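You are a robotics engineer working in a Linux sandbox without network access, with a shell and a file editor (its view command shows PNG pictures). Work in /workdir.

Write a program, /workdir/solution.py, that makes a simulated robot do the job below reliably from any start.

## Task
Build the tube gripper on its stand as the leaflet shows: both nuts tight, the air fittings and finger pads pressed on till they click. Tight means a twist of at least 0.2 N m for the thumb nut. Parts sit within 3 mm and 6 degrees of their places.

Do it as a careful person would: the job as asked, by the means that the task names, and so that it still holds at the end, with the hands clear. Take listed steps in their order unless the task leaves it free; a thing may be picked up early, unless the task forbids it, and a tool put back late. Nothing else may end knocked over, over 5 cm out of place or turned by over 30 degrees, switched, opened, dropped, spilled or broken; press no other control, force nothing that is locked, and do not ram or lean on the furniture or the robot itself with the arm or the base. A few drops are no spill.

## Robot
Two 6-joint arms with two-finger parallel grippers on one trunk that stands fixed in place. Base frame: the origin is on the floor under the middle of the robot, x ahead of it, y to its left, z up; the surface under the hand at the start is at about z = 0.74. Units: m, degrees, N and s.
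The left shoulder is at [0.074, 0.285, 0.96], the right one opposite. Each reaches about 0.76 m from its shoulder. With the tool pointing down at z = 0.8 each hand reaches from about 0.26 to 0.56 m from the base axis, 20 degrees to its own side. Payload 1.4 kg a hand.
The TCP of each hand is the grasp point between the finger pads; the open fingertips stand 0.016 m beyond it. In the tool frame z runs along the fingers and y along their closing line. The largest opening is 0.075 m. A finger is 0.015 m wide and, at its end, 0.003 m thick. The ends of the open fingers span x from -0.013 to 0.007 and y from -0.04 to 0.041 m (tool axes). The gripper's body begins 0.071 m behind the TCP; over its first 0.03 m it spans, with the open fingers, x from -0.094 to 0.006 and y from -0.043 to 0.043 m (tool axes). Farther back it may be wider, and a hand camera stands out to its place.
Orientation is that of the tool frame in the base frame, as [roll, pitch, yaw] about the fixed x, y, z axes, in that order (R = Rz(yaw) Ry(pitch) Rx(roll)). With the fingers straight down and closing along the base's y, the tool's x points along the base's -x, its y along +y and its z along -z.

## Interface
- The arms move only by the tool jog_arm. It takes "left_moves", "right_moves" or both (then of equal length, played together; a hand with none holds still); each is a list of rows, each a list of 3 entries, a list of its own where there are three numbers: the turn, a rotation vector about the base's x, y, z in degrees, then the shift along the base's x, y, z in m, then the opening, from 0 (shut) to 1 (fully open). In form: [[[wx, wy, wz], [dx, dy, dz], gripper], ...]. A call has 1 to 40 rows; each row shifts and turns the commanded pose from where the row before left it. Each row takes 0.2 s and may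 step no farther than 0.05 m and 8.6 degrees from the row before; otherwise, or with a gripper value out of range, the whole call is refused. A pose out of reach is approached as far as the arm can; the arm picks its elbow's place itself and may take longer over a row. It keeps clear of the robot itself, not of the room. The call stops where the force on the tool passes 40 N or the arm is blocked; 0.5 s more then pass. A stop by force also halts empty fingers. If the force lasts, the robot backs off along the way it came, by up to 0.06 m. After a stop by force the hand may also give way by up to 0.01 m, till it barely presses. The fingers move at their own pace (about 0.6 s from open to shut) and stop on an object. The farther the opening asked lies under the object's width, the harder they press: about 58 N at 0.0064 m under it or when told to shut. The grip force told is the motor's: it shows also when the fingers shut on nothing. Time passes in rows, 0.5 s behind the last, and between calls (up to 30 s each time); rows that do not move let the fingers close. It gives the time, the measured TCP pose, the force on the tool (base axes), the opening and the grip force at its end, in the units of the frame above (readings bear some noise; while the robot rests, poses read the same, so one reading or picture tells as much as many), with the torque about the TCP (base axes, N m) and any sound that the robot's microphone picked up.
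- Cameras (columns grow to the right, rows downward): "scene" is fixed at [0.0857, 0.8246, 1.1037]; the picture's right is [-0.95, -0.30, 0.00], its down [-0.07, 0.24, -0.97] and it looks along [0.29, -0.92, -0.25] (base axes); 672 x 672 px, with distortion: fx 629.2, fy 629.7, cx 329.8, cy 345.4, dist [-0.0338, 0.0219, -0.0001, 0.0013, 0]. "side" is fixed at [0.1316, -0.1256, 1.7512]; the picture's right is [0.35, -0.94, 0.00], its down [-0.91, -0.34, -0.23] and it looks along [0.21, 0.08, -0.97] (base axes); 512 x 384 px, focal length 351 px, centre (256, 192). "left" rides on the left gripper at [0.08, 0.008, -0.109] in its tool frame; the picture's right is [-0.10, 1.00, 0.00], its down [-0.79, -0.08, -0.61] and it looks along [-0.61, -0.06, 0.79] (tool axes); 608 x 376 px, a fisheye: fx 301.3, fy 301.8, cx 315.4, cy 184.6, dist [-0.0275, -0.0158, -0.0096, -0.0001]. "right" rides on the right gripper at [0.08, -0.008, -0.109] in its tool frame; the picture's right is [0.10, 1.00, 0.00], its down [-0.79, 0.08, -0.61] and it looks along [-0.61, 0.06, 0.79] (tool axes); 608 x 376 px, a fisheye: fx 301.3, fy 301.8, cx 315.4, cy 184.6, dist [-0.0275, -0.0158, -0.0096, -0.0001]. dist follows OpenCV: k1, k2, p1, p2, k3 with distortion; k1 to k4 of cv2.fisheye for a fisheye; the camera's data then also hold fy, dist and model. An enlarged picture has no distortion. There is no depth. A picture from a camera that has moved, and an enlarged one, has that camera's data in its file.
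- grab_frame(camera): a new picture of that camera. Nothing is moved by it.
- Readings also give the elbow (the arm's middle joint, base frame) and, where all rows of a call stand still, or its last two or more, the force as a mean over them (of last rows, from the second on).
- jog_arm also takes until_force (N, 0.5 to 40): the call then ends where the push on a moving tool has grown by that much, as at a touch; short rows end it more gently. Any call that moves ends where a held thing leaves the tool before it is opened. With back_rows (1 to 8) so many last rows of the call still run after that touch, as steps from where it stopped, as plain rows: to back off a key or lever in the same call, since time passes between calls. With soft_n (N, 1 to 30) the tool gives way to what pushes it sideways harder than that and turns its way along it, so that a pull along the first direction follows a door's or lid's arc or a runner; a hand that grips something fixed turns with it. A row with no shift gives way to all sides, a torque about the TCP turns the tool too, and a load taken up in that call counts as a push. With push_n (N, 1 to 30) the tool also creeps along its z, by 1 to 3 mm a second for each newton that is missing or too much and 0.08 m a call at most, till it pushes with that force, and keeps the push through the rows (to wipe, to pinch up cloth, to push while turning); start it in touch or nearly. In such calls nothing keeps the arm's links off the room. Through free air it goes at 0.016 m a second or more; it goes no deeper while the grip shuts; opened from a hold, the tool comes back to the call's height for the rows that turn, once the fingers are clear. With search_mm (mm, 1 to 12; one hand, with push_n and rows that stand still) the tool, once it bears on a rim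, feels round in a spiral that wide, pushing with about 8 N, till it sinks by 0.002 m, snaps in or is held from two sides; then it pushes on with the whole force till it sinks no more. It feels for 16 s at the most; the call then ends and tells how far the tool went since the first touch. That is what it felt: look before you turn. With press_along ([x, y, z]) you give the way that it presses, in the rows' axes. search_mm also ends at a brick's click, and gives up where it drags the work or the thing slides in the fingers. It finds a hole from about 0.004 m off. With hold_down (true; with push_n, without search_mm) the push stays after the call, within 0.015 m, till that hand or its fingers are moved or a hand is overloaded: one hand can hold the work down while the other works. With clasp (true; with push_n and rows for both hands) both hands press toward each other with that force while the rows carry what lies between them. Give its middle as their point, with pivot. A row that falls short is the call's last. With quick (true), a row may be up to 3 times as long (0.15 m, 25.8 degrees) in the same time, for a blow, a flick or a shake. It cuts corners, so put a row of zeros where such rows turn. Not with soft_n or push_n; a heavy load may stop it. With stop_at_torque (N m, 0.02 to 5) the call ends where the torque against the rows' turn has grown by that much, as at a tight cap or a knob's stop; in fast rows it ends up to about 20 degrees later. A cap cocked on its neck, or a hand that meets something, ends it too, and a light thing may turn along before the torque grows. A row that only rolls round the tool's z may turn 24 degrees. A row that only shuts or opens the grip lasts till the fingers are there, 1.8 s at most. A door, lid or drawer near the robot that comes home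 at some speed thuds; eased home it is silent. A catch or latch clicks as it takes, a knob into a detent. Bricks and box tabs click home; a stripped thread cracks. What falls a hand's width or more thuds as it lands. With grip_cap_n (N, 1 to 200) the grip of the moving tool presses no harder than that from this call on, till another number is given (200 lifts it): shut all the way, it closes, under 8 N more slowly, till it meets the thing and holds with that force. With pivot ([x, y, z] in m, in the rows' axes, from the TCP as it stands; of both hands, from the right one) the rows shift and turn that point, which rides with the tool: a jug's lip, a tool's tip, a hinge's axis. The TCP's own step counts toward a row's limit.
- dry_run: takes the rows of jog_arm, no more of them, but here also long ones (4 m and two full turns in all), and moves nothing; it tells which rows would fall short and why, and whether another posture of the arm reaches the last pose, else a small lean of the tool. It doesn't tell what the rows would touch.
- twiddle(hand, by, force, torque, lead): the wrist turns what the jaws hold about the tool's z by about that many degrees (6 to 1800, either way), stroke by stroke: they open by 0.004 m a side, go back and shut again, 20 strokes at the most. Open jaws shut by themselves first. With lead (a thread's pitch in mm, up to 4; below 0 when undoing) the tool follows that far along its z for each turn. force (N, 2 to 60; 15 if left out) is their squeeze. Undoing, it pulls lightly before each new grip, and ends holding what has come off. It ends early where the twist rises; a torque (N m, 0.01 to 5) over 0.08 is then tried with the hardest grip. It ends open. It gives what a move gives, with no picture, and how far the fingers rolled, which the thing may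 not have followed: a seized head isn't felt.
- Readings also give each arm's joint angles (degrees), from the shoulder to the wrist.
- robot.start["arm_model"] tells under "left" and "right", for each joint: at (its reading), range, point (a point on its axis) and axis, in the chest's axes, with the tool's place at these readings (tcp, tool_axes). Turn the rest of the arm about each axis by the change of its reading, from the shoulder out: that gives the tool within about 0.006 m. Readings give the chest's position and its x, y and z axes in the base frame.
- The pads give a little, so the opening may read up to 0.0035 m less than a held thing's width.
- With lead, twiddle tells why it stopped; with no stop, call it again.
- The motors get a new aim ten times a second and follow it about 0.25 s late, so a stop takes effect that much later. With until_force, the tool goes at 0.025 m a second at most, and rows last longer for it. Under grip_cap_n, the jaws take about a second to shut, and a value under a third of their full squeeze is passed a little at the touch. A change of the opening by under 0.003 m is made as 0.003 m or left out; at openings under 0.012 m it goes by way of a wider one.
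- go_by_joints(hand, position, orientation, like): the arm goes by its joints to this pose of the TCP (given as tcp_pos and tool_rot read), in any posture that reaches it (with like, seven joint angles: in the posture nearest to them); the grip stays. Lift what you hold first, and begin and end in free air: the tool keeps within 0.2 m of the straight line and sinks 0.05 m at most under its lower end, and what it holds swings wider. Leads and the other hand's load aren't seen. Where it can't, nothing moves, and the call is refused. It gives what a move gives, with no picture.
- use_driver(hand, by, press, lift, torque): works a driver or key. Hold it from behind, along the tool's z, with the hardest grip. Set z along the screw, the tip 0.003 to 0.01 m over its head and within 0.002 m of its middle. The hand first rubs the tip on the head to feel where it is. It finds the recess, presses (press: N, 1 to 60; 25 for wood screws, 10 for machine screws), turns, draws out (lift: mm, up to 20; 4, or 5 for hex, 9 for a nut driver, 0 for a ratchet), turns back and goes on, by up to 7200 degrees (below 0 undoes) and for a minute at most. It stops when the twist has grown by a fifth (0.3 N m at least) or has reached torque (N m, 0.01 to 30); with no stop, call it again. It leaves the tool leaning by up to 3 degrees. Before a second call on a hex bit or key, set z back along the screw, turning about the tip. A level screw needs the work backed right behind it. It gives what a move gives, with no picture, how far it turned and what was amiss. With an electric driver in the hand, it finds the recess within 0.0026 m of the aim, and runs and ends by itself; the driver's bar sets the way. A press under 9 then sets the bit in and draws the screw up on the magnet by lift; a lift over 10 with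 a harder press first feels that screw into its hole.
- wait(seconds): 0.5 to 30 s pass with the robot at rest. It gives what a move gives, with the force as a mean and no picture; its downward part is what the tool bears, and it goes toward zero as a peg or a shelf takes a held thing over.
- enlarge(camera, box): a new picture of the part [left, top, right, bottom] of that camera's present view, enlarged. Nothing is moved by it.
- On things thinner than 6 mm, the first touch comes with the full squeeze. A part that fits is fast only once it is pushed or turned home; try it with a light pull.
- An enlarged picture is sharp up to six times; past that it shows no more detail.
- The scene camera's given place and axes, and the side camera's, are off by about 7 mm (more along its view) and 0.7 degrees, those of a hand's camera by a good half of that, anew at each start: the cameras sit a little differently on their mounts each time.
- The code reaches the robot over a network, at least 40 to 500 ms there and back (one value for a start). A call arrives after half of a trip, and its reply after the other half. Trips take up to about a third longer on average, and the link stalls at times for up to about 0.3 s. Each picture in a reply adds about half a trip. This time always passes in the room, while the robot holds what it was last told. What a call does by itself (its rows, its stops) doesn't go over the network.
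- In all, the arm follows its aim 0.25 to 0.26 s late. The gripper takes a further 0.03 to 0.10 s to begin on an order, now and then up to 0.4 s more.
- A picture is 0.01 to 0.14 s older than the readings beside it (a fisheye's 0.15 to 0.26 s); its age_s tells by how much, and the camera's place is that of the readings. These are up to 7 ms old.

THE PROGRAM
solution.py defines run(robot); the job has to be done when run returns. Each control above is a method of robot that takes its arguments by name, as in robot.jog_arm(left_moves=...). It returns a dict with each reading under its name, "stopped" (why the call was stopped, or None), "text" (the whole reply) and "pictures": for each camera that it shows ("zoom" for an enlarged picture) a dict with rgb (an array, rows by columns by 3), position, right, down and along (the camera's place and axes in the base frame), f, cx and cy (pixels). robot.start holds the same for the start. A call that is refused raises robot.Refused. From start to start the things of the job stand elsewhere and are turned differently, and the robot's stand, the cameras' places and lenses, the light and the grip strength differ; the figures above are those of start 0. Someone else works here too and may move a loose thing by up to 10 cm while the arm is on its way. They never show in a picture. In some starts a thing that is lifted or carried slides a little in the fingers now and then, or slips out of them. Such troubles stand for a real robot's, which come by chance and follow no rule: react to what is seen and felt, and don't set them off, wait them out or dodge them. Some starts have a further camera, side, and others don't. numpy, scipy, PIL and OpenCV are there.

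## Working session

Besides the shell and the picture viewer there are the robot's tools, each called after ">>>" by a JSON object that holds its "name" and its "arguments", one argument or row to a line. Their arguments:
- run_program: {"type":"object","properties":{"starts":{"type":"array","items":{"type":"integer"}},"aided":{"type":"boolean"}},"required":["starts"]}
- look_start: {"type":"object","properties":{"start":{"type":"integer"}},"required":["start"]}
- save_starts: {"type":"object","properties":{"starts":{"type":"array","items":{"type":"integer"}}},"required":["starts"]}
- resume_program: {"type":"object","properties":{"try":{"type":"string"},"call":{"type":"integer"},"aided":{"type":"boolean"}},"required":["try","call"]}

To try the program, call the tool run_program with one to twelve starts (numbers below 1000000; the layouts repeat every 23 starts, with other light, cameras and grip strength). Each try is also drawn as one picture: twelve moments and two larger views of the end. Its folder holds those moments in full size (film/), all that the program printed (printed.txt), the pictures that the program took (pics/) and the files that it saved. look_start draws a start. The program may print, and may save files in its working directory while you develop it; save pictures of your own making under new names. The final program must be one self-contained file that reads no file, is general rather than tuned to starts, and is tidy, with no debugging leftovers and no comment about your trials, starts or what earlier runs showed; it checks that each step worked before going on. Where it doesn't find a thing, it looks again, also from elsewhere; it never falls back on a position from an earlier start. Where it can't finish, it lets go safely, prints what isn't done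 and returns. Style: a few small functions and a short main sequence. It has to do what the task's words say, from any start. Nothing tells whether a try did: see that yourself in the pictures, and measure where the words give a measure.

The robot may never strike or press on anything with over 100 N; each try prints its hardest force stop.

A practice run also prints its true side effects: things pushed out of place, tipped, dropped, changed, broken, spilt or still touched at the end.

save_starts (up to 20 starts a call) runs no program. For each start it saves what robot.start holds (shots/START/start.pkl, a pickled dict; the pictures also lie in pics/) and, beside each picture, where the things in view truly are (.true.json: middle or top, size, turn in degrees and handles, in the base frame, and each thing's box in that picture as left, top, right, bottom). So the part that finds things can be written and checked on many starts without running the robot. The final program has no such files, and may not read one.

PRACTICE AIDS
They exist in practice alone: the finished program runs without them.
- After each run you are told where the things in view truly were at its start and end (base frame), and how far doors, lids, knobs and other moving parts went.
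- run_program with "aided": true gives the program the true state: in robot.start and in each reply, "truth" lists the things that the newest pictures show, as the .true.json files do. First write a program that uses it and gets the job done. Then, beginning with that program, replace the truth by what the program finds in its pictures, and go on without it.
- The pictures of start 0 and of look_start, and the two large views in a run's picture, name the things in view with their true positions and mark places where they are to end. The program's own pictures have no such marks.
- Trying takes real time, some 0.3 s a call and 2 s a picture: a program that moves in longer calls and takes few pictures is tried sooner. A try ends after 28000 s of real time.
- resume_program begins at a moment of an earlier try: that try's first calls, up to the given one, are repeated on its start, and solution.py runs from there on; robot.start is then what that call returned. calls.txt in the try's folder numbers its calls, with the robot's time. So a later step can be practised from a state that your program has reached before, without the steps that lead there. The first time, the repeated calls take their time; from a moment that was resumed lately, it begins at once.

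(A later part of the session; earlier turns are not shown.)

```bash
cd /workdir && cat src/j_hand.py src/k_fit.py src/l_haul.py src/m_main.py
```

```text
# ---------------------------------------------------------------- picking and placing

def fit_stand(bench, view, reach=8):
    """Corrects the pose of the stand, with all that is on it, from a view."""
    stand = bench.one("stand")
    for reach, cov in ((reach, spread([0.4, 0.4, 1], [3, 3, 2])), (30, spread([0.7, 0.7, 4], [15, 15, 2]))):
        fit = match(view, stand, bench.without(stand), reach, cov)
        if fit.support > 0.38 and fit.colour > 0.3:
            stand.T = fit.T
            return
    raise Trouble("the stand is not where it was")


def observe(bench, arm, thing):
    """Corrects a loose thing's pose from where the arm is."""
    view = arm.shoot(thing.middle(), 0.85 * thing.shape.radius + 14)
    fit = match(view, thing, bench.without(thing), 8, spread(3, 4))
    if not plausible(thing.kind, fit):
        raise Trouble(f"the {thing.kind} is not where it was")
    thing.T = fit.T
    seat(bench, thing, view)


def feel_hold(arm):
    """Corrects how the load sits between the fingers, where it may have slid or turned."""
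    thing = arm.load
    if arm.width < arm.source.width - 4.5:
        raise Trouble(f"the {thing.kind} slipped out")
    view = arm.shoot(thing.middle(), thing.shape.radius + 8)
    about_tool = gap(arm.hold, at(z=10) @ nudge(np.eye(6) / 1e3) @ at(z=-10) @ arm.hold) * 1e3
    cov = about_tool.T @ spread([1.5, 5, 1.5], [2.5, 0.5, 2.5]) @ about_tool
    fit = match(view, thing, (), 6, cov)
    if fit.support < 0.85 * (arm.clarity or 0.7):
        holds = at(z=10) @ spin(Y, np.arange(-30, 31, 10)) @ at(z=-10) @ arm.hold
        other = max((match(view, Thing(thing.kind, view.tool @ hold), (), 12, 4 * cov) for hold in holds), key=by_merit)
        fit = other if other.support > fit.support + 0.12 else fit
    if fit.support > max(0.3, 0.75 * arm.clarity):
        arm.hold, thing.T, arm.clarity = inv(view.tool) @ fit.T, fit.T, arm.clarity or fit.support


def above(bench, arm, T, least):
    """The pose at least that far above a tool pose from which hand and load can move off, or the highest in reach."""
    poses = at(z=np.arange(0, 130, 5)) @ T
    poses = poses[:max(1, np.cumprod(leeway(arm.reach(poses)) > [-9] + [1] * 25).sum())]
    fine = free(arm, bench.relief(), poses, 12) & (poses[:, 2, 3] >= T[2, 3] + least)
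    return poses[fine.argmax() if fine.any() else -1]


def approach(bench, arm, T, least, opening=None):
    """Takes the arm to above a tool pose."""
    arm.opening = arm.opening if opening is None else opening
    bench.travel(arm, arm.reach(above(bench, arm, T, least)))


def rise(bench, arm, least=25):
    arm.glide(above(bench, arm, arm.tool(arm.goal), least))


def pick(bench, thing, move):
    arm = move.arm
    approach(bench, arm, thing.T @ move.grip, RISE, move.opening)
    observe(bench, arm, thing)
    T = thing.T @ move.grip
    arm.settle(at(z=min(30, (arm.tool(arm.goal) - T)[2, 3] - 5)) @ T, 1.5)
    arm.settle(T, 1, 3)
    if norm((arm.tool(arm.q) - T)[:3, 3]) > 3.5:
        raise Trouble(f"the fingers do not get down beside the {thing.kind}")
    arm.drive(0)
    if abs(arm.width + 1 - move.width) > 2.8:
        bench.phantoms += [thing] * (arm.width < 2)
        release(bench, arm, move.opening)
        raise Trouble(f"the fingers missed the {thing.kind}")
    arm.load, arm.hold, arm.clarity = thing, inv(arm.tool(arm.q)) @ thing.T, 0
    arm.hold[1, 3], arm.source = inv(move.grip)[1, 3], move._replace(T=thing.T, release=move.opening)
    rise(bench, arm, RISE)
    feel_hold(arm)


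def release(bench, arm, opening):
    """Lets go where the tool is, and rises."""
    arm.load = None
    arm.relax()
    arm.drive(arm.q, arm.q, opening)
    rise(bench, arm)


def put_down(bench, move):
    arm = move.arm
    approach(bench, arm, move.T @ inv(arm.hold), 25)
    feel_hold(arm)
    T = move.T @ inv(arm.hold)
    arm.settle(at(z=6) @ T, 2)
    arm.glide(at(z=-2) @ T, 4, -1.5 * Z)
    release(bench, arm, move.release)


def fetch(bench, thing, goals, height, leaning=30):
    """Gets a thing into a grip that suits one of the goals, putting it down on the way if need be."""
    for _ in range(5):
        move = plan(bench, thing, goals, height, leaning)
        bench.sought = thing
        pick(bench, thing, move)
        if move.final:
            return move
        put_down(bench, move)
    raise Trouble(f"the {thing.kind} does not come into a suitable grip")


def recover(bench):
    """After a trouble: puts back what a hand holds, gets the hands clear, and forgets where the last part was."""
    for arm in bench.arms:
        if arm.load and arm.width > arm.source.width - 4.5:
            with contextlib.suppress(Trouble):
                arm.glide(arm.tool(arm.q))
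                rise(bench, arm, 0)
                put_down(bench, arm.source)
        if arm.load or not free(arm, bench.relief(), arm.tool(arm.q)[None], 4)[0]:
            with contextlib.suppress(Trouble):
                release(bench, arm, arm.width + 8 if arm.opening < arm.width - 3 else arm.width)
    bench.things = bench.without(bench.sought)


# ---------------------------------------------------------------- fitting parts

TAPS = [np.zeros(2)] + [size * spin(Z, turn)[:2, 0] for size, turns in ((1.1, range(0, 360, 90)), (2.2, range(22, 360, 45)))
                        for turn in turns]


def watch(bench, arm, step, reach=8):
    """Corrects the stand's pose from what the arm sees round a seat."""
    fit_stand(bench, arm.shoot(Thing(step.kind, bench.one("stand").T @ step.seat).middle(), 45 + SHAPES[step.kind].radius), reach)


def insert(bench, step, thing):
    """Takes a part to its seat, feels for the hole, slides the part in and lets go."""
    stand, shape = bench.one("stand"), thing.shape
    ways = [np.eye(4)] + [at(*shape.middle) @ spin(Y, 180) @ at(*-shape.middle)] * (step.kind in END_FOR_END)
    seats = stand.T @ step.seat @ np.array(ways)
    move = fetch(bench, thing, seats, step.entry + 20)
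    arm, seat = move.arm, inv(stand.T) @ move.T

    def tool(height, offset=(0, 0)):
        return stand.T @ at(*offset, height) @ seat @ inv(arm.hold)

    def height():
        return (thing.middle(inv(stand.T) @ arm.under_load() @ arm.hold) - thing.middle(seat))[2]

    approach(bench, arm, tool(step.entry), 15)
    watch(bench, arm, step)
    for count, offset in enumerate(TAPS[:1] + TAPS):
        if count in (0, 1, 6):
            feel_hold(arm)
            if not bench.relief().clears(tool(step.proud)[None], arm.width, 0, -2)[0]:
                raise Trouble(f"the {step.kind} has slid too far in the fingers")
            arm.settle(tool(step.entry + 7), 1.5)
            watch(bench, arm, step, 3)
        arm.settle(tool(step.entry + 2.5, offset), 0.5)
        arm.glide(tool(step.entry - 7, offset), 3, -step.push * Z)
        if height() < step.entry - 3.5:
            break
    else:
        raise Trouble(f"the {step.kind} does not go in")
    for more, shake in zip((2, 4, 5, 5, 6, 6), np.multiply(3, TAPS)):
        arm.glide(tool(step.proud - 1, offset + shake), 4, -(step.push + more) * Z)
        if height() < step.proud + 1.5:
            break
    else:
        raise Trouble(f"the {step.kind} jams")
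    arm.drive(arm.command(arm.reach(tool(max(height(), 0), offset))), pace=12)
    release(bench, arm, move.release)
    bench.things.remove(thing)


def sighted(bench, step):
    """The step's part as it is seen on its hole or post, or None."""
    stand, shape, fits = bench.one("stand"), SHAPES[step.kind], []
    for azimuth in (0, 70, -70):
        top = place(stand.T @ step.seat, Z[None] * (shape.corners[:, 2].max() - 6))[0]
        view = look(bench, top, 40 + shape.radius, 170 + shape.radius, azimuth, 45)
        thing = Thing(step.kind, stand.T @ step.seat)
        bench.things.append(thing)
        try:
            fit_stand(bench, view)
        finally:
            bench.things.remove(thing)
        blockers = blockers_of(view, bench.things, top, shape.radius)
        fits += [refine(view, shape, T, T, spread(1, [0.6, 0.6, 3]), blockers, (5, 3, 2))
                 for T in stand.T @ step.seat @ at(z=np.arange(0, step.entry + 2, 2.5))]
        if plausible(step.kind, max(fits, key=by_merit)):
            return Thing(step.kind, max(fits, key=by_merit).T)
    return None


def press(bench, step, thing):
    """Presses on a push-fit part with the shut fingertips, harder and harder, till it clicks."""
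    stand, relief, top = bench.one("stand"), bench.relief(), thing.shape.corners[:, 2].max()
    yaws, leans = np.mgrid[0:360:15, -40:41:10].reshape(2, -1)
    touches = step.seat @ at(z=top) @ downward(yaws, leans) @ at(3 * np.sign(leans), 0, -16)
    options = []
    for arm in bench.arms:
        q = arm.reach(stand.T @ touches)
        room = np.minimum(leeway(q), leeway(arm.reach(at(z=35) @ stand.T @ touches)))
        for i in np.flatnonzero((room > 4) & relief.clears(stand.T @ touches, 0, 6)):
            give = arm.strain(q[i], thing.middle(), -30 * Z, 0)
            if leeway(q[i] + give) > -8:
                options.append(((leans[i] / 15) ** 2 + abs(give).max() / 4 + max(0, 15 - room[i]) / 5
                                + bench.failures * bench.dice.random(), arm, touches[i]))
    if not options:
        raise Trouble(f"no finger gets at the {step.kind}")
    _, arm, touch = min(options, key=by_first)
    clicks = arm.clicks
    bench.things.append(thing)
    try:
        approach(bench, arm, stand.T @ touch, 30, 0)
        watch(bench, arm, step)
    finally:
        bench.things.remove(thing)
    arm.settle(at(z=step.proud + 5) @ stand.T @ touch, 0.8)
    with contextlib.suppress(Stopped):
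        arm.glide(stand.T @ touch, 3, -3 * Z)
        for force in range(9, 34, 3):
            if arm.clicks == clicks:
                arm.drive(arm.command(arm.goal, -force * Z), pace=5)
    arm.drive(arm.command(arm.goal), pace=15)
    rise(bench, arm, 30)


def strokes(bench, step):
    """The arm and the run of grips, in the stand's frame, that turn a nut farthest at one go."""
    stand, relief, options = bench.one("stand"), bench.relief(), []
    for arm, lean in itertools.product(bench.arms, range(-60, 61, 10)):
        grips = step.seat @ at(z=13.5) @ downward(-np.arange(0, 720, 3), lean) @ at(z=-8)
        fine = np.minimum(leeway(arm.reach(stand.T @ grips)), leeway(arm.reach(at(z=25) @ stand.T @ grips))) > 3
        fine[fine] = relief.clears(stand.T @ grips[fine], 35, 4, 1)
        runs = [list(run) for usable, run in itertools.groupby(range(len(grips)), fine.__getitem__) if usable]
        options += [(len(run) / (1 + (lean / 45) ** 2), arm, grips[run]) for run in runs if len(run) > 4]
    if not options:
        raise Trouble("no hand gets at the nut")
    return max(options, key=by_first)[1:]


def screw(bench, step):
    """Turns a nut down, stroke by stroke, till the fingers slip on it against a firm twist. Tells whether they did."""
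    stand = bench.one("stand")
    arm, grips = strokes(bench, step)
    approach(bench, arm, stand.T @ grips[0], 30, 35)
    watch(bench, arm, step)
    arm.settle(at(z=20) @ stand.T @ grips[0], 1.5)
    arm.settle(stand.T @ grips[0], 1, 3)
    path, twists = arm.reach(stand.T @ grips[np.r_[0:len(grips) - 1:2, -1]]), [0]
    for _ in range(9 * 120 // (len(grips) - 1)):
        with contextlib.suppress(Stopped):
            reply = arm.drive(20, 20, *(arm.command(q, -3 * Z) for q in path))
            twists.append(1000 * reply[arm.side + "_wrist_torque"][2])
        arm.drive(arm.q, 35, *map(arm.command, path[::-1]))
        if min(np.abs(twists[-3:])) > 300:
            break
    arm.goal = path[0]
    rise(bench, arm, 30)
    return min(np.abs(twists[-3:])) > 300


def loose(bench, kind):
    """A loose part of a kind; it is looked for if none is known, or if one has gone astray."""
    if bench.sought and bench.sought not in bench.things or not bench.all(kind):
        near, bench.sought = bench.sought and bench.sought.middle() * [1, 1, 0] + BOARD * Z, None
        survey(bench, [kind], near)
    return bench.all(kind)[bench.failures % len(bench.all(kind))]


def install(bench, step):
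    """Does one step of the leaflet, and goes on trying till the part is seen to sit right and is fast."""
    seen, tight, clicks, bench.failures = None, False, sum(arm.clicks for arm in bench.arms), 0
    for _ in range(12):
        try:
            if not seen:
                insert(bench, step, loose(bench, step.kind))
            elif height > step.proud + 3.5:
                bench.things.append(seen)
                insert(bench, step, seen)
            elif step.kind == "nut":
                tight = screw(bench, step)
            else:
                press(bench, step, seen)
            bench.sought = None
        except Trouble as trouble:
            print(f"Trying again: {trouble}")
            bench.failures += 1
            recover(bench)
        seen = sighted(bench, step)
        height = seen and (inv(bench.one("stand").T @ step.seat) @ seen.T)[2, 3]
        clicked = sum(arm.clicks for arm in bench.arms) > clicks
        if seen and height < 2.5 and (tight or step.kind != "nut") and (clicked or step.kind not in CLICKING):
            bench.done += 1
            bench.one("stand").shape = built(bench.done)
            return
    raise Trouble(f"the {step.kind} could not be fitted")


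# ---------------------------------------------------------------- bringing the stand within reach

def awkwardness(bench, T):
    """For poses of the stand: how far its seats lie beyond the reach of a hand that points down."""
    seats = place(T, np.array([step.seat[:3, 3] for step in STEPS]))
    far = np.min([norm((seats - arm.base)[..., :2], axis=-1) for arm in bench.arms], 0)
    return (((far - 475).clip(0) / 25) ** 2).mean(-1) + (far.max(-1) - 475).clip(0) / 25


def trail(T, side, bearing, lengths):
    """The stand's poses as one stud is pulled along a bearing; the other end follows like a trailer."""
    skew = np.radians(heading(side * T[:3, 0]) - bearing)
    skew = np.degrees(2 * np.arctan(np.tan(skew / 2) * np.exp(-lengths / 142)))
    return (at(*(T @ at(62 * side))[:2, 3], BOARD + 31) @ spin(Z, bearing) @ at(lengths)
            @ spin(Z, skew + 90 - 90 * side) @ at(-62 * side))


def in_the_way(bench, poses):
    swept = [planes for T in poses for planes in SHAPES["stand"].planes_at(T)[:1]]
    return [thing for thing in bench.things if thing.kind in HOLDS
            and outside(swept, place(thing.T, thing.shape.edges[::5, :3]) * [1, 1, 0] + (BOARD + 10) * Z).min() < 16]


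def plan_haul(bench):
    """The best pull: its cost, the stud, the bearing and the stand's poses on the way."""
    stand, fixed = bench.one("stand"), Relief(bench.all("board") + bench.all("neighbours"))
    rim, lengths, options = SHAPES["stand"].edges[:, :3], np.arange(0, 201, 10), []
    rim = rim[rim[:, 2] < -27][::3]
    for side, bearing in itertools.product(BOTH, range(100, 261, 10)):
        poses = trail(stand.T, side, bearing, lengths)
        stud, skew = (stand.T @ at(62 * side))[:3, 3], angle(side * stand.T[:3, 0], spin(Z, bearing)[:3, 0])
        if skew > 150 or all(norm(stud - arm.base) > 700 or abs((heading(arm.base - stud) - bearing + 180) % 360 - 180) > 40
                             for arm in bench.arms):
            continue
        clear = [fixed.height(place(T, rim), min(12, 2 * i)).max() < BOARD + 1 for i, T in enumerate(poses)]
        rear, front = (fixed.height(place(poses, rect(10, 100, 0, x * side, -10))).min(1) >= BOARD - 1 for x in (-80, 90))
        costs = awkwardness(bench, poses) + lengths / 300 + max(0, skew - 125) / 50
        for i in np.flatnonzero(np.cumprod(rear & np.r_[True, clear[1:]]) * front * (lengths >= 40))[::2]:
            options.append((costs[i] + 0.25 * len(in_the_way(bench, poses[:i + 1])), side, bearing, poses[:i + 1]))
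    return min(options, key=by_first, default=(np.inf, 0, 0, ()))


def haul_grip(bench, side, bearing, poses):
    """The arm and the grip on a stud with which a pull strains the soft joints least."""
    relief, way, options = bench.relief(), spin(Z, bearing)[:3, 0], []
    studs = place(np.array([bench.one("stand").T, poses[-1]]), np.array([[62 * side, 0, 25]]))[:, 0]
    forces = [22 * unit(0.5 * way + T[:3, 0] * (way @ T[:3, 0])) + 17 * Z for T in poses[[0, -1]]]
    for arm, yaw, lean in itertools.product(bench.arms, range(-90, 91, 15), range(20, 71, 10)):
        T = at(*studs.T) @ downward(yaw, lean) @ at(z=-6)
        q = arm.reach(np.array([*T, at(z=35) @ T[0]]))
        if leeway(q).min() > 6 and relief.clears(T[:1], 22, 4)[0]:
            give = np.array([arm.strain(*each, 0) for each in zip(q, studs, forces)])
            if leeway(q[:2] + give).min() > 0:
                options.append((norm(give / [8, 5, 8, 12, 12, 12]), arm, T[0]))
    if not options:
        raise Trouble("no hand gets at the stand")
    return min(options, key=by_first)[1:]


def haul(bench, side, bearing, poses):
    """Pulls the stand by a stud, taking some weight off that end, just hard enough to keep it sliding."""
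    stand, way, length = bench.one("stand"), spin(Z, bearing)[:3, 0], 10 * (len(poses) - 1)
    arm, T = haul_grip(bench, side, bearing, poses)
    grip = inv(stand.T) @ T
    approach(bench, arm, T, 35, 22)
    fit_stand(bench, arm.shoot(stand.middle(), 100))
    T = stand.T @ grip
    arm.settle(at(z=18) @ T, 1.5)
    arm.settle(T, 1, 2)
    arm.drive(0)
    pull, moved, steps = 13 * way, np.zeros(3), []
    while moved @ way < length - 6 and arm.width > 3 and (len(steps) < 16 or sum(steps[-16:]) > 8):
        with contextlib.suppress(Stopped):
            arm.drive(arm.command(arm.reach(at(*way * (moved @ way + 12)) @ T), pull + (5 + 0.58 * norm(pull)) * Z), pace=12)
        steps.append((arm.under_load() - T)[:3, 3] @ way - moved @ way)
        moved = (arm.under_load() - T)[:3, 3] * [1, 1, 0]
        pull = pull + way * np.clip(8 - steps[-1], -8, 5) * 0.35 + 0.12 * (way * (moved @ way) - moved)
        pull *= min(1, 24 / norm(pull))
    stand.T = trail(stand.T, side, heading(moved), norm(moved))
    with contextlib.suppress(Stopped):
        arm.drive(arm.command(arm.reach(at(*moved) @ T)), pace=12)
    release(bench, arm, 22)


def refind_stand(bench):
    stand = bench.one("stand")
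    view = look(bench, stand.middle(), 170, 330)
    guesses = [Thing("stand", stand.T @ spin(Z, turn)) for turn in range(-24, 25, 12)]
    fit = max((match(view, guess, (), 35, spread(3, 20)) for guess in guesses), key=by_merit)
    stand.T = fit.T if plausible("stand", fit) else spot_stand([view, *sweep(bench)], [])


def set_aside(bench, thing, poses):
    """Puts a thing down clear of the stand's way."""
    relief = Relief(bench.without(thing) + [Thing("stand", T) for T in poses[::2]])
    places = resting_places(bench, relief, thing)
    if not len(places):
        raise Trouble(f"there is no room for the {thing.kind}")
    put_down(bench, fetch(bench, thing, places, RISE, 50))


def bring_near(bench):
    """Slides the stand, with its way cleared first, till the hands can work on it from above."""
    for _ in range(6):
        now = awkwardness(bench, bench.one("stand").T)
        cost, side, bearing, poses = plan_haul(bench) if now > 2.5 else (np.inf, 0, 0, ())
        if cost > now:
            return
        try:
            for thing in in_the_way(bench, poses):
                set_aside(bench, thing, poses)
            bench.sought = None
            haul(bench, side, bearing, poses)
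        except Trouble as trouble:
            print(f"Trying again: {trouble}")
            bench.failures += 1
            recover(bench)
            survey(bench)
        refind_stand(bench)


# ---------------------------------------------------------------- the job

def stow(bench):
    """Lets go safely and takes both hands out of the way."""
    recover(bench)
    for arm in bench.arms:
        with contextlib.suppress(Trouble):
            bench.swing(arm, arm.rest)


def run(robot):
    bench = Bench(robot)
    try:
        calibrate(bench)
        survey(bench)
        bring_near(bench)
        for step in STEPS:
            install(bench, step)
        print("The gripper is built.")
    except (Trouble, robot.Refused) as trouble:
        print(f"Stopped: {trouble}. Not fitted: " + ", ".join(step.kind for step in STEPS[bench.done:]))
    stow(bench)
```

```bash
cd /workdir && cat dev/devlog.py dev/c1.py dev/cmp.py dev/lg.py dev/ed.py
```

```text
# ======== DEV
import pickle,time,os,sys,traceback,zlib
np.set_printoptions(suppress=True,precision=2,linewidth=190)
NAME={'gripper stand':'stand','dowel pin':'dowel','spacer plate':'spacer','gripper body':'body','thumb nut':'nut','jaw sensor':'sensor','red air fitting':'red fitting','blue air fitting':'blue fitting','gripper finger':'finger','finger pad':'pad'}
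class Log:
    def __init__(s,robot): s.r=robot; s.start=robot.start; s.n=0; s.t=0; s.Refused=robot.Refused; s.f=open('log.pkl','wb'); s.truth={}; s.note('start',{},robot.start)
    def note(s,n,k,r):
        s.t=r.get('time',s.t); s.last=r
        for t in r.get('truth',[]):
            if 'size' in t: s.truth[t['name'],tuple(t['centre'])]=t
        pickle.dump((n,k,{a:b for a,b in r.items() if a!='pictures'}),s.f); s.f.flush()
    def __getattr__(s,n):
        if n.startswith('__'): raise AttributeError(n)
        def f(**k):
            r=getattr(s.r,n)(**k); s.n+=1; s.note(n,k,r)
            for l in r.get('text','').split('\n'):
                if n not in('enlarge','grab_frame') and l and not l.startswith(('time','left','right','chest','truth','stops so')): P('   >',l[:200])
            return r
        return f
R=None
LOGF=open('log.txt','w')
def P(*a): print(f'[{R.n+BASE} {R.t:.0f}s c{time.process_time():.0f}]',*a,flush=True,file=LOGF)
def state(b):
    return dict(arms=[{k:(b.things.index(v) if k=='load' and v else v) for k,v in a.__dict__.items() if k!='robot'} for a in b.arms],things=[dict(t.__dict__) for t in b.things],assembly=[b.things.index(t) for t in b.assembly])
def restore(b,S):
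    b.things=[]
    for d in S['things']: t=Thing(d['kind'],d['T']); t.__dict__.update(d); b.things.append(t)
    b.assembly=[b.things[i] for i in S['assembly']]
    for a,d in zip(b.arms,S['arms']):
        a.adrift=False; a.__dict__.update(d); a.told=frames(a.base,d['aim'])[-1] if 'aim' in d else a.told; a.__dict__.pop('aim',0); a.load=b.things[a.load] if a.load else None
def check(b,name):
    os.makedirs('ck',exist_ok=True); pickle.dump(state(b),open(f'ck/{R.n+BASE}.pkl','wb')); P('CHECK',name,R.n+BASE)
BASE=0
_shoot=Arm.shoot
NV=[0]
def shoot(self,point,radius):
    v=_shoot(self,point,radius); NV[0]+=1; v.id=NV[0]; os.makedirs('v',exist_ok=True); p=R.last['pictures']['zoom']
    cv2.imwrite(f'v/{v.id}.png',p['rgb'][:,:,::-1]); pickle.dump(dict(pic={k:x for k,x in p.items() if k!='rgb'},side=self.side,q=self.q,width=self.width,n=R.n,point=point,radius=radius,state=state(BENCH[0])),open(f'v/{v.id}.pkl','wb')); return v
Arm.shoot=shoot
BENCH=[None]
def snap(view,things,name,others=()):
    im=np.uint8(view.rgb.clip(0,255)).copy()
    for t,col in zip(things,[(0,255,0),(255,0,255),(0,255,255)]*9):
        for x,y in outline(view,t.shape,t.T,planes_of(o for o in list(things)+list(others) if o is not t))[1].round().astype(int): im[y,x]=col
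    os.makedirs('s',exist_ok=True); cv2.imwrite(f's/{view.id:03d}_{name.replace(" ","")}.jpg',im[:,:,::-1],[1,92])
_inspect=inspect
_look=look
def look(*a,**k): LAST[0]=_look(*a,**k); return LAST[0]
LAST=[None]
def inspect(b,t):
    p=t.middle(); ok=_inspect(b,t); f=match(LAST[0],t,b.without(t),2,spread(2,1)); snap(LAST[0],[t],t.kind+('' if ok else '_NO'))
    P('inspect',t.kind,ok,'v',LAST[0].id,t.middle().round(1),'moved',norm(t.middle()-p).round(1),'tilt',angle(t.T[:3,2],Z).round(),'sup %.2f col %.2f doubt %.2f'%(f.support,f.colour,doubt(LAST[0],t,b.without(t)))); return ok
def begin(robot,resume=None):
    global R,BASE
    R=Log(robot)
    if resume: R.start=pickle.load(open('/workdir/shots/0/start.pkl','rb'))
    b=Bench(R); BENCH[0]=b
    if resume:
        BASE=int(resume.split('/')[-1][:-4]); restore(b,pickle.load(open(resume,'rb')))
    return b
_match=match
def match(view,thing,others,reach,cov):
    f=_match(view,thing,others,reach,cov); LASTFIT[:]=[view,f]; return f
LASTFIT=[]
def wrapfit(name):
    g=globals()[name]
    def h(*A,**k):
        b=BENCH[0]; arm,a=(A[0],()) if name=='feel_hold' else (A[1],A[2:])
        t=a[0] if a else arm.load; T0=t.T if a else arm.hold
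        try: return g(*A,**k)
        finally:
            v,f=LASTFIT; snap(v,[Thing(t.kind,f.T)],name[:3]+'_'+t.kind,b.without(t) if a else ()); T1=t.T if a else arm.hold
            P(' ',name,t.kind,'v',v.id,'sup %.2f col %.2f'%(f.support,f.colour),'turn',gap(T0,T1)[:3].round(1),'shift',(t.middle(T1)-t.middle(T0)).round(1),'sd',np.sqrt(np.diag(f.cov)).round(2))
    globals()[name]=h
wrapfit('observe'); wrapfit('feel_hold')
_plan=plan
def plan(b,t,*a,**k):
    m=_plan(b,t,*a,**k); P('plan',t.kind,m.arm.side,'w',m.width,'open',m.opening,m.release,'tilt',angle((t.T@m.grip)[:3,2],-Z).round(),angle((m.T@m.grip)[:3,2],-Z).round(),'q',m.arm.reach(t.T@m.grip).round(),m.arm.reach(m.T@m.grip).round(),'final' if m.final else ('stage',m.T[:3,3].round(),angle(m.T[:3,2],Z).round())); return m

def lag(a): return (joints(a.base,a.told)-a.q).round(1)
_anchor=Arm.anchor
def anchor(a):
    e=lag(a); _anchor(a); P('anchor before',e,'after',lag(a))
Arm.anchor=anchor
# offline replay of calibration on saved views
exec(open('/workdir/dev/cmp.py').read().split("if __name__=='__main__':\n  for")[0])
def replay(run):
    s=int(run.split('start')[1]); n=len(glob.glob(f'/workdir/runs/{run}/v/*.pkl')); b=Bench(FR(s))
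    S=pickle.load(open(f'/workdir/runs/{run}/v/7.pkl','rb'))['state']
    for a,d in zip(b.arms,S['arms']): a.mount=d['mount']
    L=lambda ids:[loadview(run,i,b)[0] for i in ids if i<=n]
    queue=[L([3]),L([4]),L([7]),L([8])]; orbits=[L(range(9,14)),L(range(14,19)),L(range(19,27))]
    globals().update(fit_mount=lambda *a:None,look=lambda *a,**k:queue.pop(0)[0],orbit=lambda *a:orbits.pop(0))
    t0=time.time(); calibrate(b); return b,s,time.time()-t0
_C=Calibration; CAL=[]
class Calibration(_C):
    def __init__(s,a): super().__init__(a); CAL[:]=[s]
for run in sys.argv[1:]:
    try: b,s,t=replay(run)
    except Trouble as e: print(run,e); continue
    S=b.one('stand').T; print(run,'%.0fs'%t,'stand',b.one('stand').middle().round(1),'tilt %.1f'%angle(S[:3,2],Z),'n',[[sum(v.arm is a and m is k for v,m in CAL[0].sightings) for k in CAL[0].marks] for a in b.arms],[a.offset.round(1) for a in b.arms])
    tr=truth(s); st=[t for t in tr if t[0]=='stand'][0]; M=at(*st[1][:2],0)@spin(Z,st[3])@at(0,10.2,0)@inv(at(*S[:2,3],0)@spin(Z,heading(S[:3,0]))); E=[]
    for m in re.finditer(r'inspect ([a-z ]+) True v (\d+) \[([^\]]+)\]',open(f'/workdir/runs/{run}/log.txt').read()):
        k,i,p=m[1],int(m[2]),np.array(m[3].split(),float); v0,b0=loadview(run,i); v,_=loadview(run,i,b)
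        if k in('body','spacer'): continue
        c=min((t[1] for t in tr if t[0]==k),key=lambda c:norm(c-p))
        if norm(c-p)>15: continue
        S0=b0.one('stand').T; M0=at(*st[1][:2],0)@spin(Z,st[3])@at(0,10.2,0)@inv(at(*S0[:2,3],0)@spin(Z,heading(S0[:3,0])))
        px=v0.pixels(p[None]); E.append([norm(place(M0,v0.points(px,c[2]))[0]-c),norm(place(M,v.points(px,c[2]))[0]-c)])
    if E: print('   old/new rms',np.sqrt(np.mean(np.square(E),0)),'max',np.max(E,0))
exec(open('/workdir/dev/p1.py').read().split("if __name__")[0])
sys.path.insert(0,'/workdir/dev'); from lay import things; import glob,re
NAME={'gripper stand':'stand','dowel pin':'dowel','spacer plate':'spacer','gripper body':'body','thumb nut':'nut','jaw sensor':'sensor','red air fitting':'red fitting','blue air fitting':'blue fitting','gripper finger':'finger','finger pad':'pad'}
def truth(s): return [(NAME[t['name']],np.array(t['centre'])*1000,t['tilt'],t['yaw']) for t in things(s%23) if t['name'] in NAME]
def lastck(run): return max(glob.glob(f'/workdir/runs/{run}/ck/*.pkl'),key=lambda f:int(f.split('/')[-1][:-4]))
def compare(b,s):
    tr=truth(s); st=[t for t in tr if t[0]=='stand'][0]; S=b.one('stand').T
    M=at(*st[1][:2],781)@spin(Z,st[3])@at(0,10.2,0)@inv(S); out=[]
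    for k,c,tilt,yaw in tr:
        d=[(norm(place(M,t.middle()[None])[0]-c),t) for t in b.all(k)]
        if not d: out.append(f'MISSING {k} {c}'); continue
        e,t=min(d,key=lambda x:x[0]); tl=angle(t.T[:3,2],Z)
        if k in('dowel','finger','spacer'): tl=min(tl,180-tl); tilt=min(tilt,180-tilt)
        if e>8 or abs(tl-tilt)>8: out.append(f'{k} {c} off {e:.0f} tilt {tl:.0f}/{tilt}')
    return out
if __name__=='__main__':
  for d in sorted(glob.glob(f'/workdir/runs/{sys.argv[1]}_*'),key=lambda d:int(d.split('start')[1])):
    run=d.split('/')[-1]; s=int(run.split('start')[1]); f=lastck(run); b=restore(Bench(FR()),pickle.load(open(f,'rb'))); txt=open(d+'/log.txt').read()
    print(s,txt.strip().split('\n')[-1][:40],'refuted',re.findall(r'inspect (\w+)[ a-z]* False',txt),compare(b,s) if b.all('stand') else '')
import sys,pickle,numpy as np
def log(run):
    L=[]; f=open(f'/workdir/runs/{run}/log.pkl','rb')
    while 1:
        try: L.append(pickle.load(f))
        except EOFError: return L
if __name__=='__main__':
  L=log(sys.argv[1]); a,b=int(sys.argv[2]),int(sys.argv[3])
  for i,(n,k,r) in list(enumerate(L))[a:b+1]:
    if n=='enlarge': continue
    h=[s for s in('left','right') if s+'_moves' in k or k.get('hand')==s] or [H]; H=h=h[0]; m=k.get(h+'_moves',[])
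    print(i,n[:4],h[0],len(m),(np.sum([x[1] for x in m],0)*1000).round(1) if m else '',(np.array(r[h+'_tcp_pos'])*1000).round(1),r[h+'_tool_rot'],'F',r[h+'_ft_force'],'w',round(r[h+'_width']*1000,1),r.get('stopped') or '',r.get('sound',''))
def sub(f,a,b):
    f='/workdir/'+f; s=open(f).read(); assert s.count(a)==1,(f,a,s.count(a)); open(f,'w').write(s.replace(a,b))
def cut(f,a,b,new=''):
    f='/workdir/'+f; s=open(f).read(); i=s.index(a); j=s.index(b,i) if b else len(s); open(f,'w').write(s[:i]+new+s[j:])
```

```bash
cd /workdir && cat dev/p1.py; cat dev/mont.py; cat dev/lay.py | head -40; ls runs | tail -20; ls shots
```

```text
import sys,time; src=''.join(open(f'/workdir/src/{f}').read() for f in sorted(__import__('os').listdir('/workdir/src')) if f.endswith('.py')); exec(compile(src,'lib','exec'))
np.set_printoptions(suppress=True,precision=2,linewidth=190)
import pickle
class FR:
    def __init__(s,n=0): s.start=pickle.load(open(f'/workdir/shots/{n}/start.pkl','rb'))
def restore(b,S):
    b.things=[]
    for d in S['things']: t=Thing(d['kind'],d['T']); t.__dict__.update(d); b.things.append(t)
    b.assembly=[b.things[i] for i in S['assembly']]
    for a,d in zip(b.arms,S['arms']):
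        a.__dict__.update(d); a.load=b.things[a.load] if a.load else None
    return b
def loadview(run,i,b=None):
    d=pickle.load(open(f'/workdir/runs/{run}/v/{i}.pkl','rb')); b=b or restore(Bench(FR()),d['state']); a=[a for a in b.arms if a.side==d['side']][0]; a.q,a.width=d['q'],d['width']
    raw=cv2.imread(f'/workdir/runs/{run}/v/{i}.png')[:,:,::-1]; v=View({**d['pic'],'rgb':raw},a); v.raw=np.ascontiguousarray(raw); v.id=i; v.d=d; return v,b
if __name__=='__main__':
    v,b=loadview('016_start0',40); stand=b.one('stand'); print([len(p) for p in hand_points(30)])
    for k,rel in(('spacer',at()),('body',at(z=12)),('red fitting',at(-16,-40,48)),('pad',at(18,0,122)),('nut',at(62,0,19))):
        t0=time.time(); G=grips(k)[0]; t1=time.time(); t=b.all(k)[-1]; m=plan(b,t,[stand.T@rel],45)
        print(k,G.shape,round(t1-t0,1),round(time.time()-t1,1),m.arm.side,'w',m.width,'open',m.opening,m.release,'tilt',angle((t.T@m.grip)[:3,2],-Z).round(),angle((m.T@m.grip)[:3,2],-Z).round(),'q',m.arm.reach(t.T@m.grip).round(),m.arm.reach(m.T@m.grip).round(),m.final,m.T[:3,3])
import sys,cv2,numpy as np
def mont(ims,cols,size,out='/tmp/m.png',labels=None):
    t=[]
    for i,im in enumerate(ims):
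        if isinstance(im,str): lab=im.split('/')[-1][:-4]; im=cv2.imread(im)
        else: lab=str(labels[i]) if labels else ''; im=np.ascontiguousarray(im[:,:,::-1])
        s=size/max(im.shape[:2]); im=cv2.resize(im,None,fx=s,fy=s,interpolation=cv2.INTER_AREA if s<1 else cv2.INTER_CUBIC)
        cv2.putText(im,lab,(3,14),0,0.45,(0,255,255),1); t.append(im)
    H=max(i.shape[0] for i in t); W=max(i.shape[1] for i in t)
    rows=-(-len(t)//cols); M=np.zeros((rows*H,cols*W,3),np.uint8)
    for k,im in enumerate(t): M[k//cols*H:k//cols*H+im.shape[0],k%cols*W:k%cols*W+im.shape[1]]=im
    cv2.imwrite(out,M)
if __name__=='__main__': mont(sys.argv[3:],int(sys.argv[1]),int(sys.argv[2]))
import json,glob,numpy as np,cv2,sys
def things(s):
    out=[]
    for f in glob.glob(f'/workdir/shots/{s}/pics/*.true.json'):
        for t in json.load(open(f))['things']:
            if 'size' in t and 'centre' in t and not any(t['name']==u['name'] and t['centre']==u['centre'] for u in out): out.append(t)
    return out
COL={'stand':(90,90,90),'spacer':(200,80,0),'body':(160,160,160),'dowel':(255,0,255),'sensor':(0,200,200),'finger pad':(0,120,255),'gripper finger':(0,0,0),'nut':(0,150,150),'red':(0,0,255),'blue':(255,0,0),'board':(120,170,200)}
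if __name__=='__main__':
  S=470; tiles=[]
  for s in range(20):
    im=np.full((300,470,3),255,np.uint8); P=lambda x,y:(int(275-y*S),int(385-x*S))
    for y in(.3,-.3): cv2.circle(im,P(.06,y),int(.5*S),(200,255,200),1)
    for t in sorted(things(s),key=lambda t:-t['size'][0]):
        c=[v for k,v in COL.items() if k in t['name']]; c=c[0] if c else (0,255,0)
        a=np.radians(t['yaw']); R=np.array([[np.cos(a),-np.sin(a)],[np.sin(a),np.cos(a)]])
        pts=np.array([P(*(R@(np.array(t['size'][:2])*k/2)+t['centre'][:2])) for k in([-1,-1],[1,-1],[1,1],[-1,1])])
        cv2.polylines(im,[pts],True,c,1 if t['size'][0]>.05 else 2)
        if t['name'] in('gripper stand','gripper body'): cv2.line(im,tuple(pts[0]),tuple(pts[1]),(0,200,255),3)
        if t['tilt']>3: cv2.putText(im,str(t['tilt']),(pts[:,0].max()+2,pts[:,1].max()),0,.3,c)
    cv2.putText(im,f'{s} n={len(things(s))}',(3,14),0,.5,(0,0,0)); tiles.append(im)
  cv2.imwrite('/tmp/m.png',np.vstack([np.hstack(tiles[i:i+4]) for i in range(0,20,4)]))
020_start0
021_start0
022_start0
023_start0
024_start0
025_start0
026_start0
027_start0
028_start1
028_start14
028_start17
028_start18
028_start3
028_start4
028_start6
028_start9
029_start4
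030_start4
031_start4
032_start4
0
1
10
11
12
13
14
15
16
17
18
19
2
3
4
5
6
7
8
9
```

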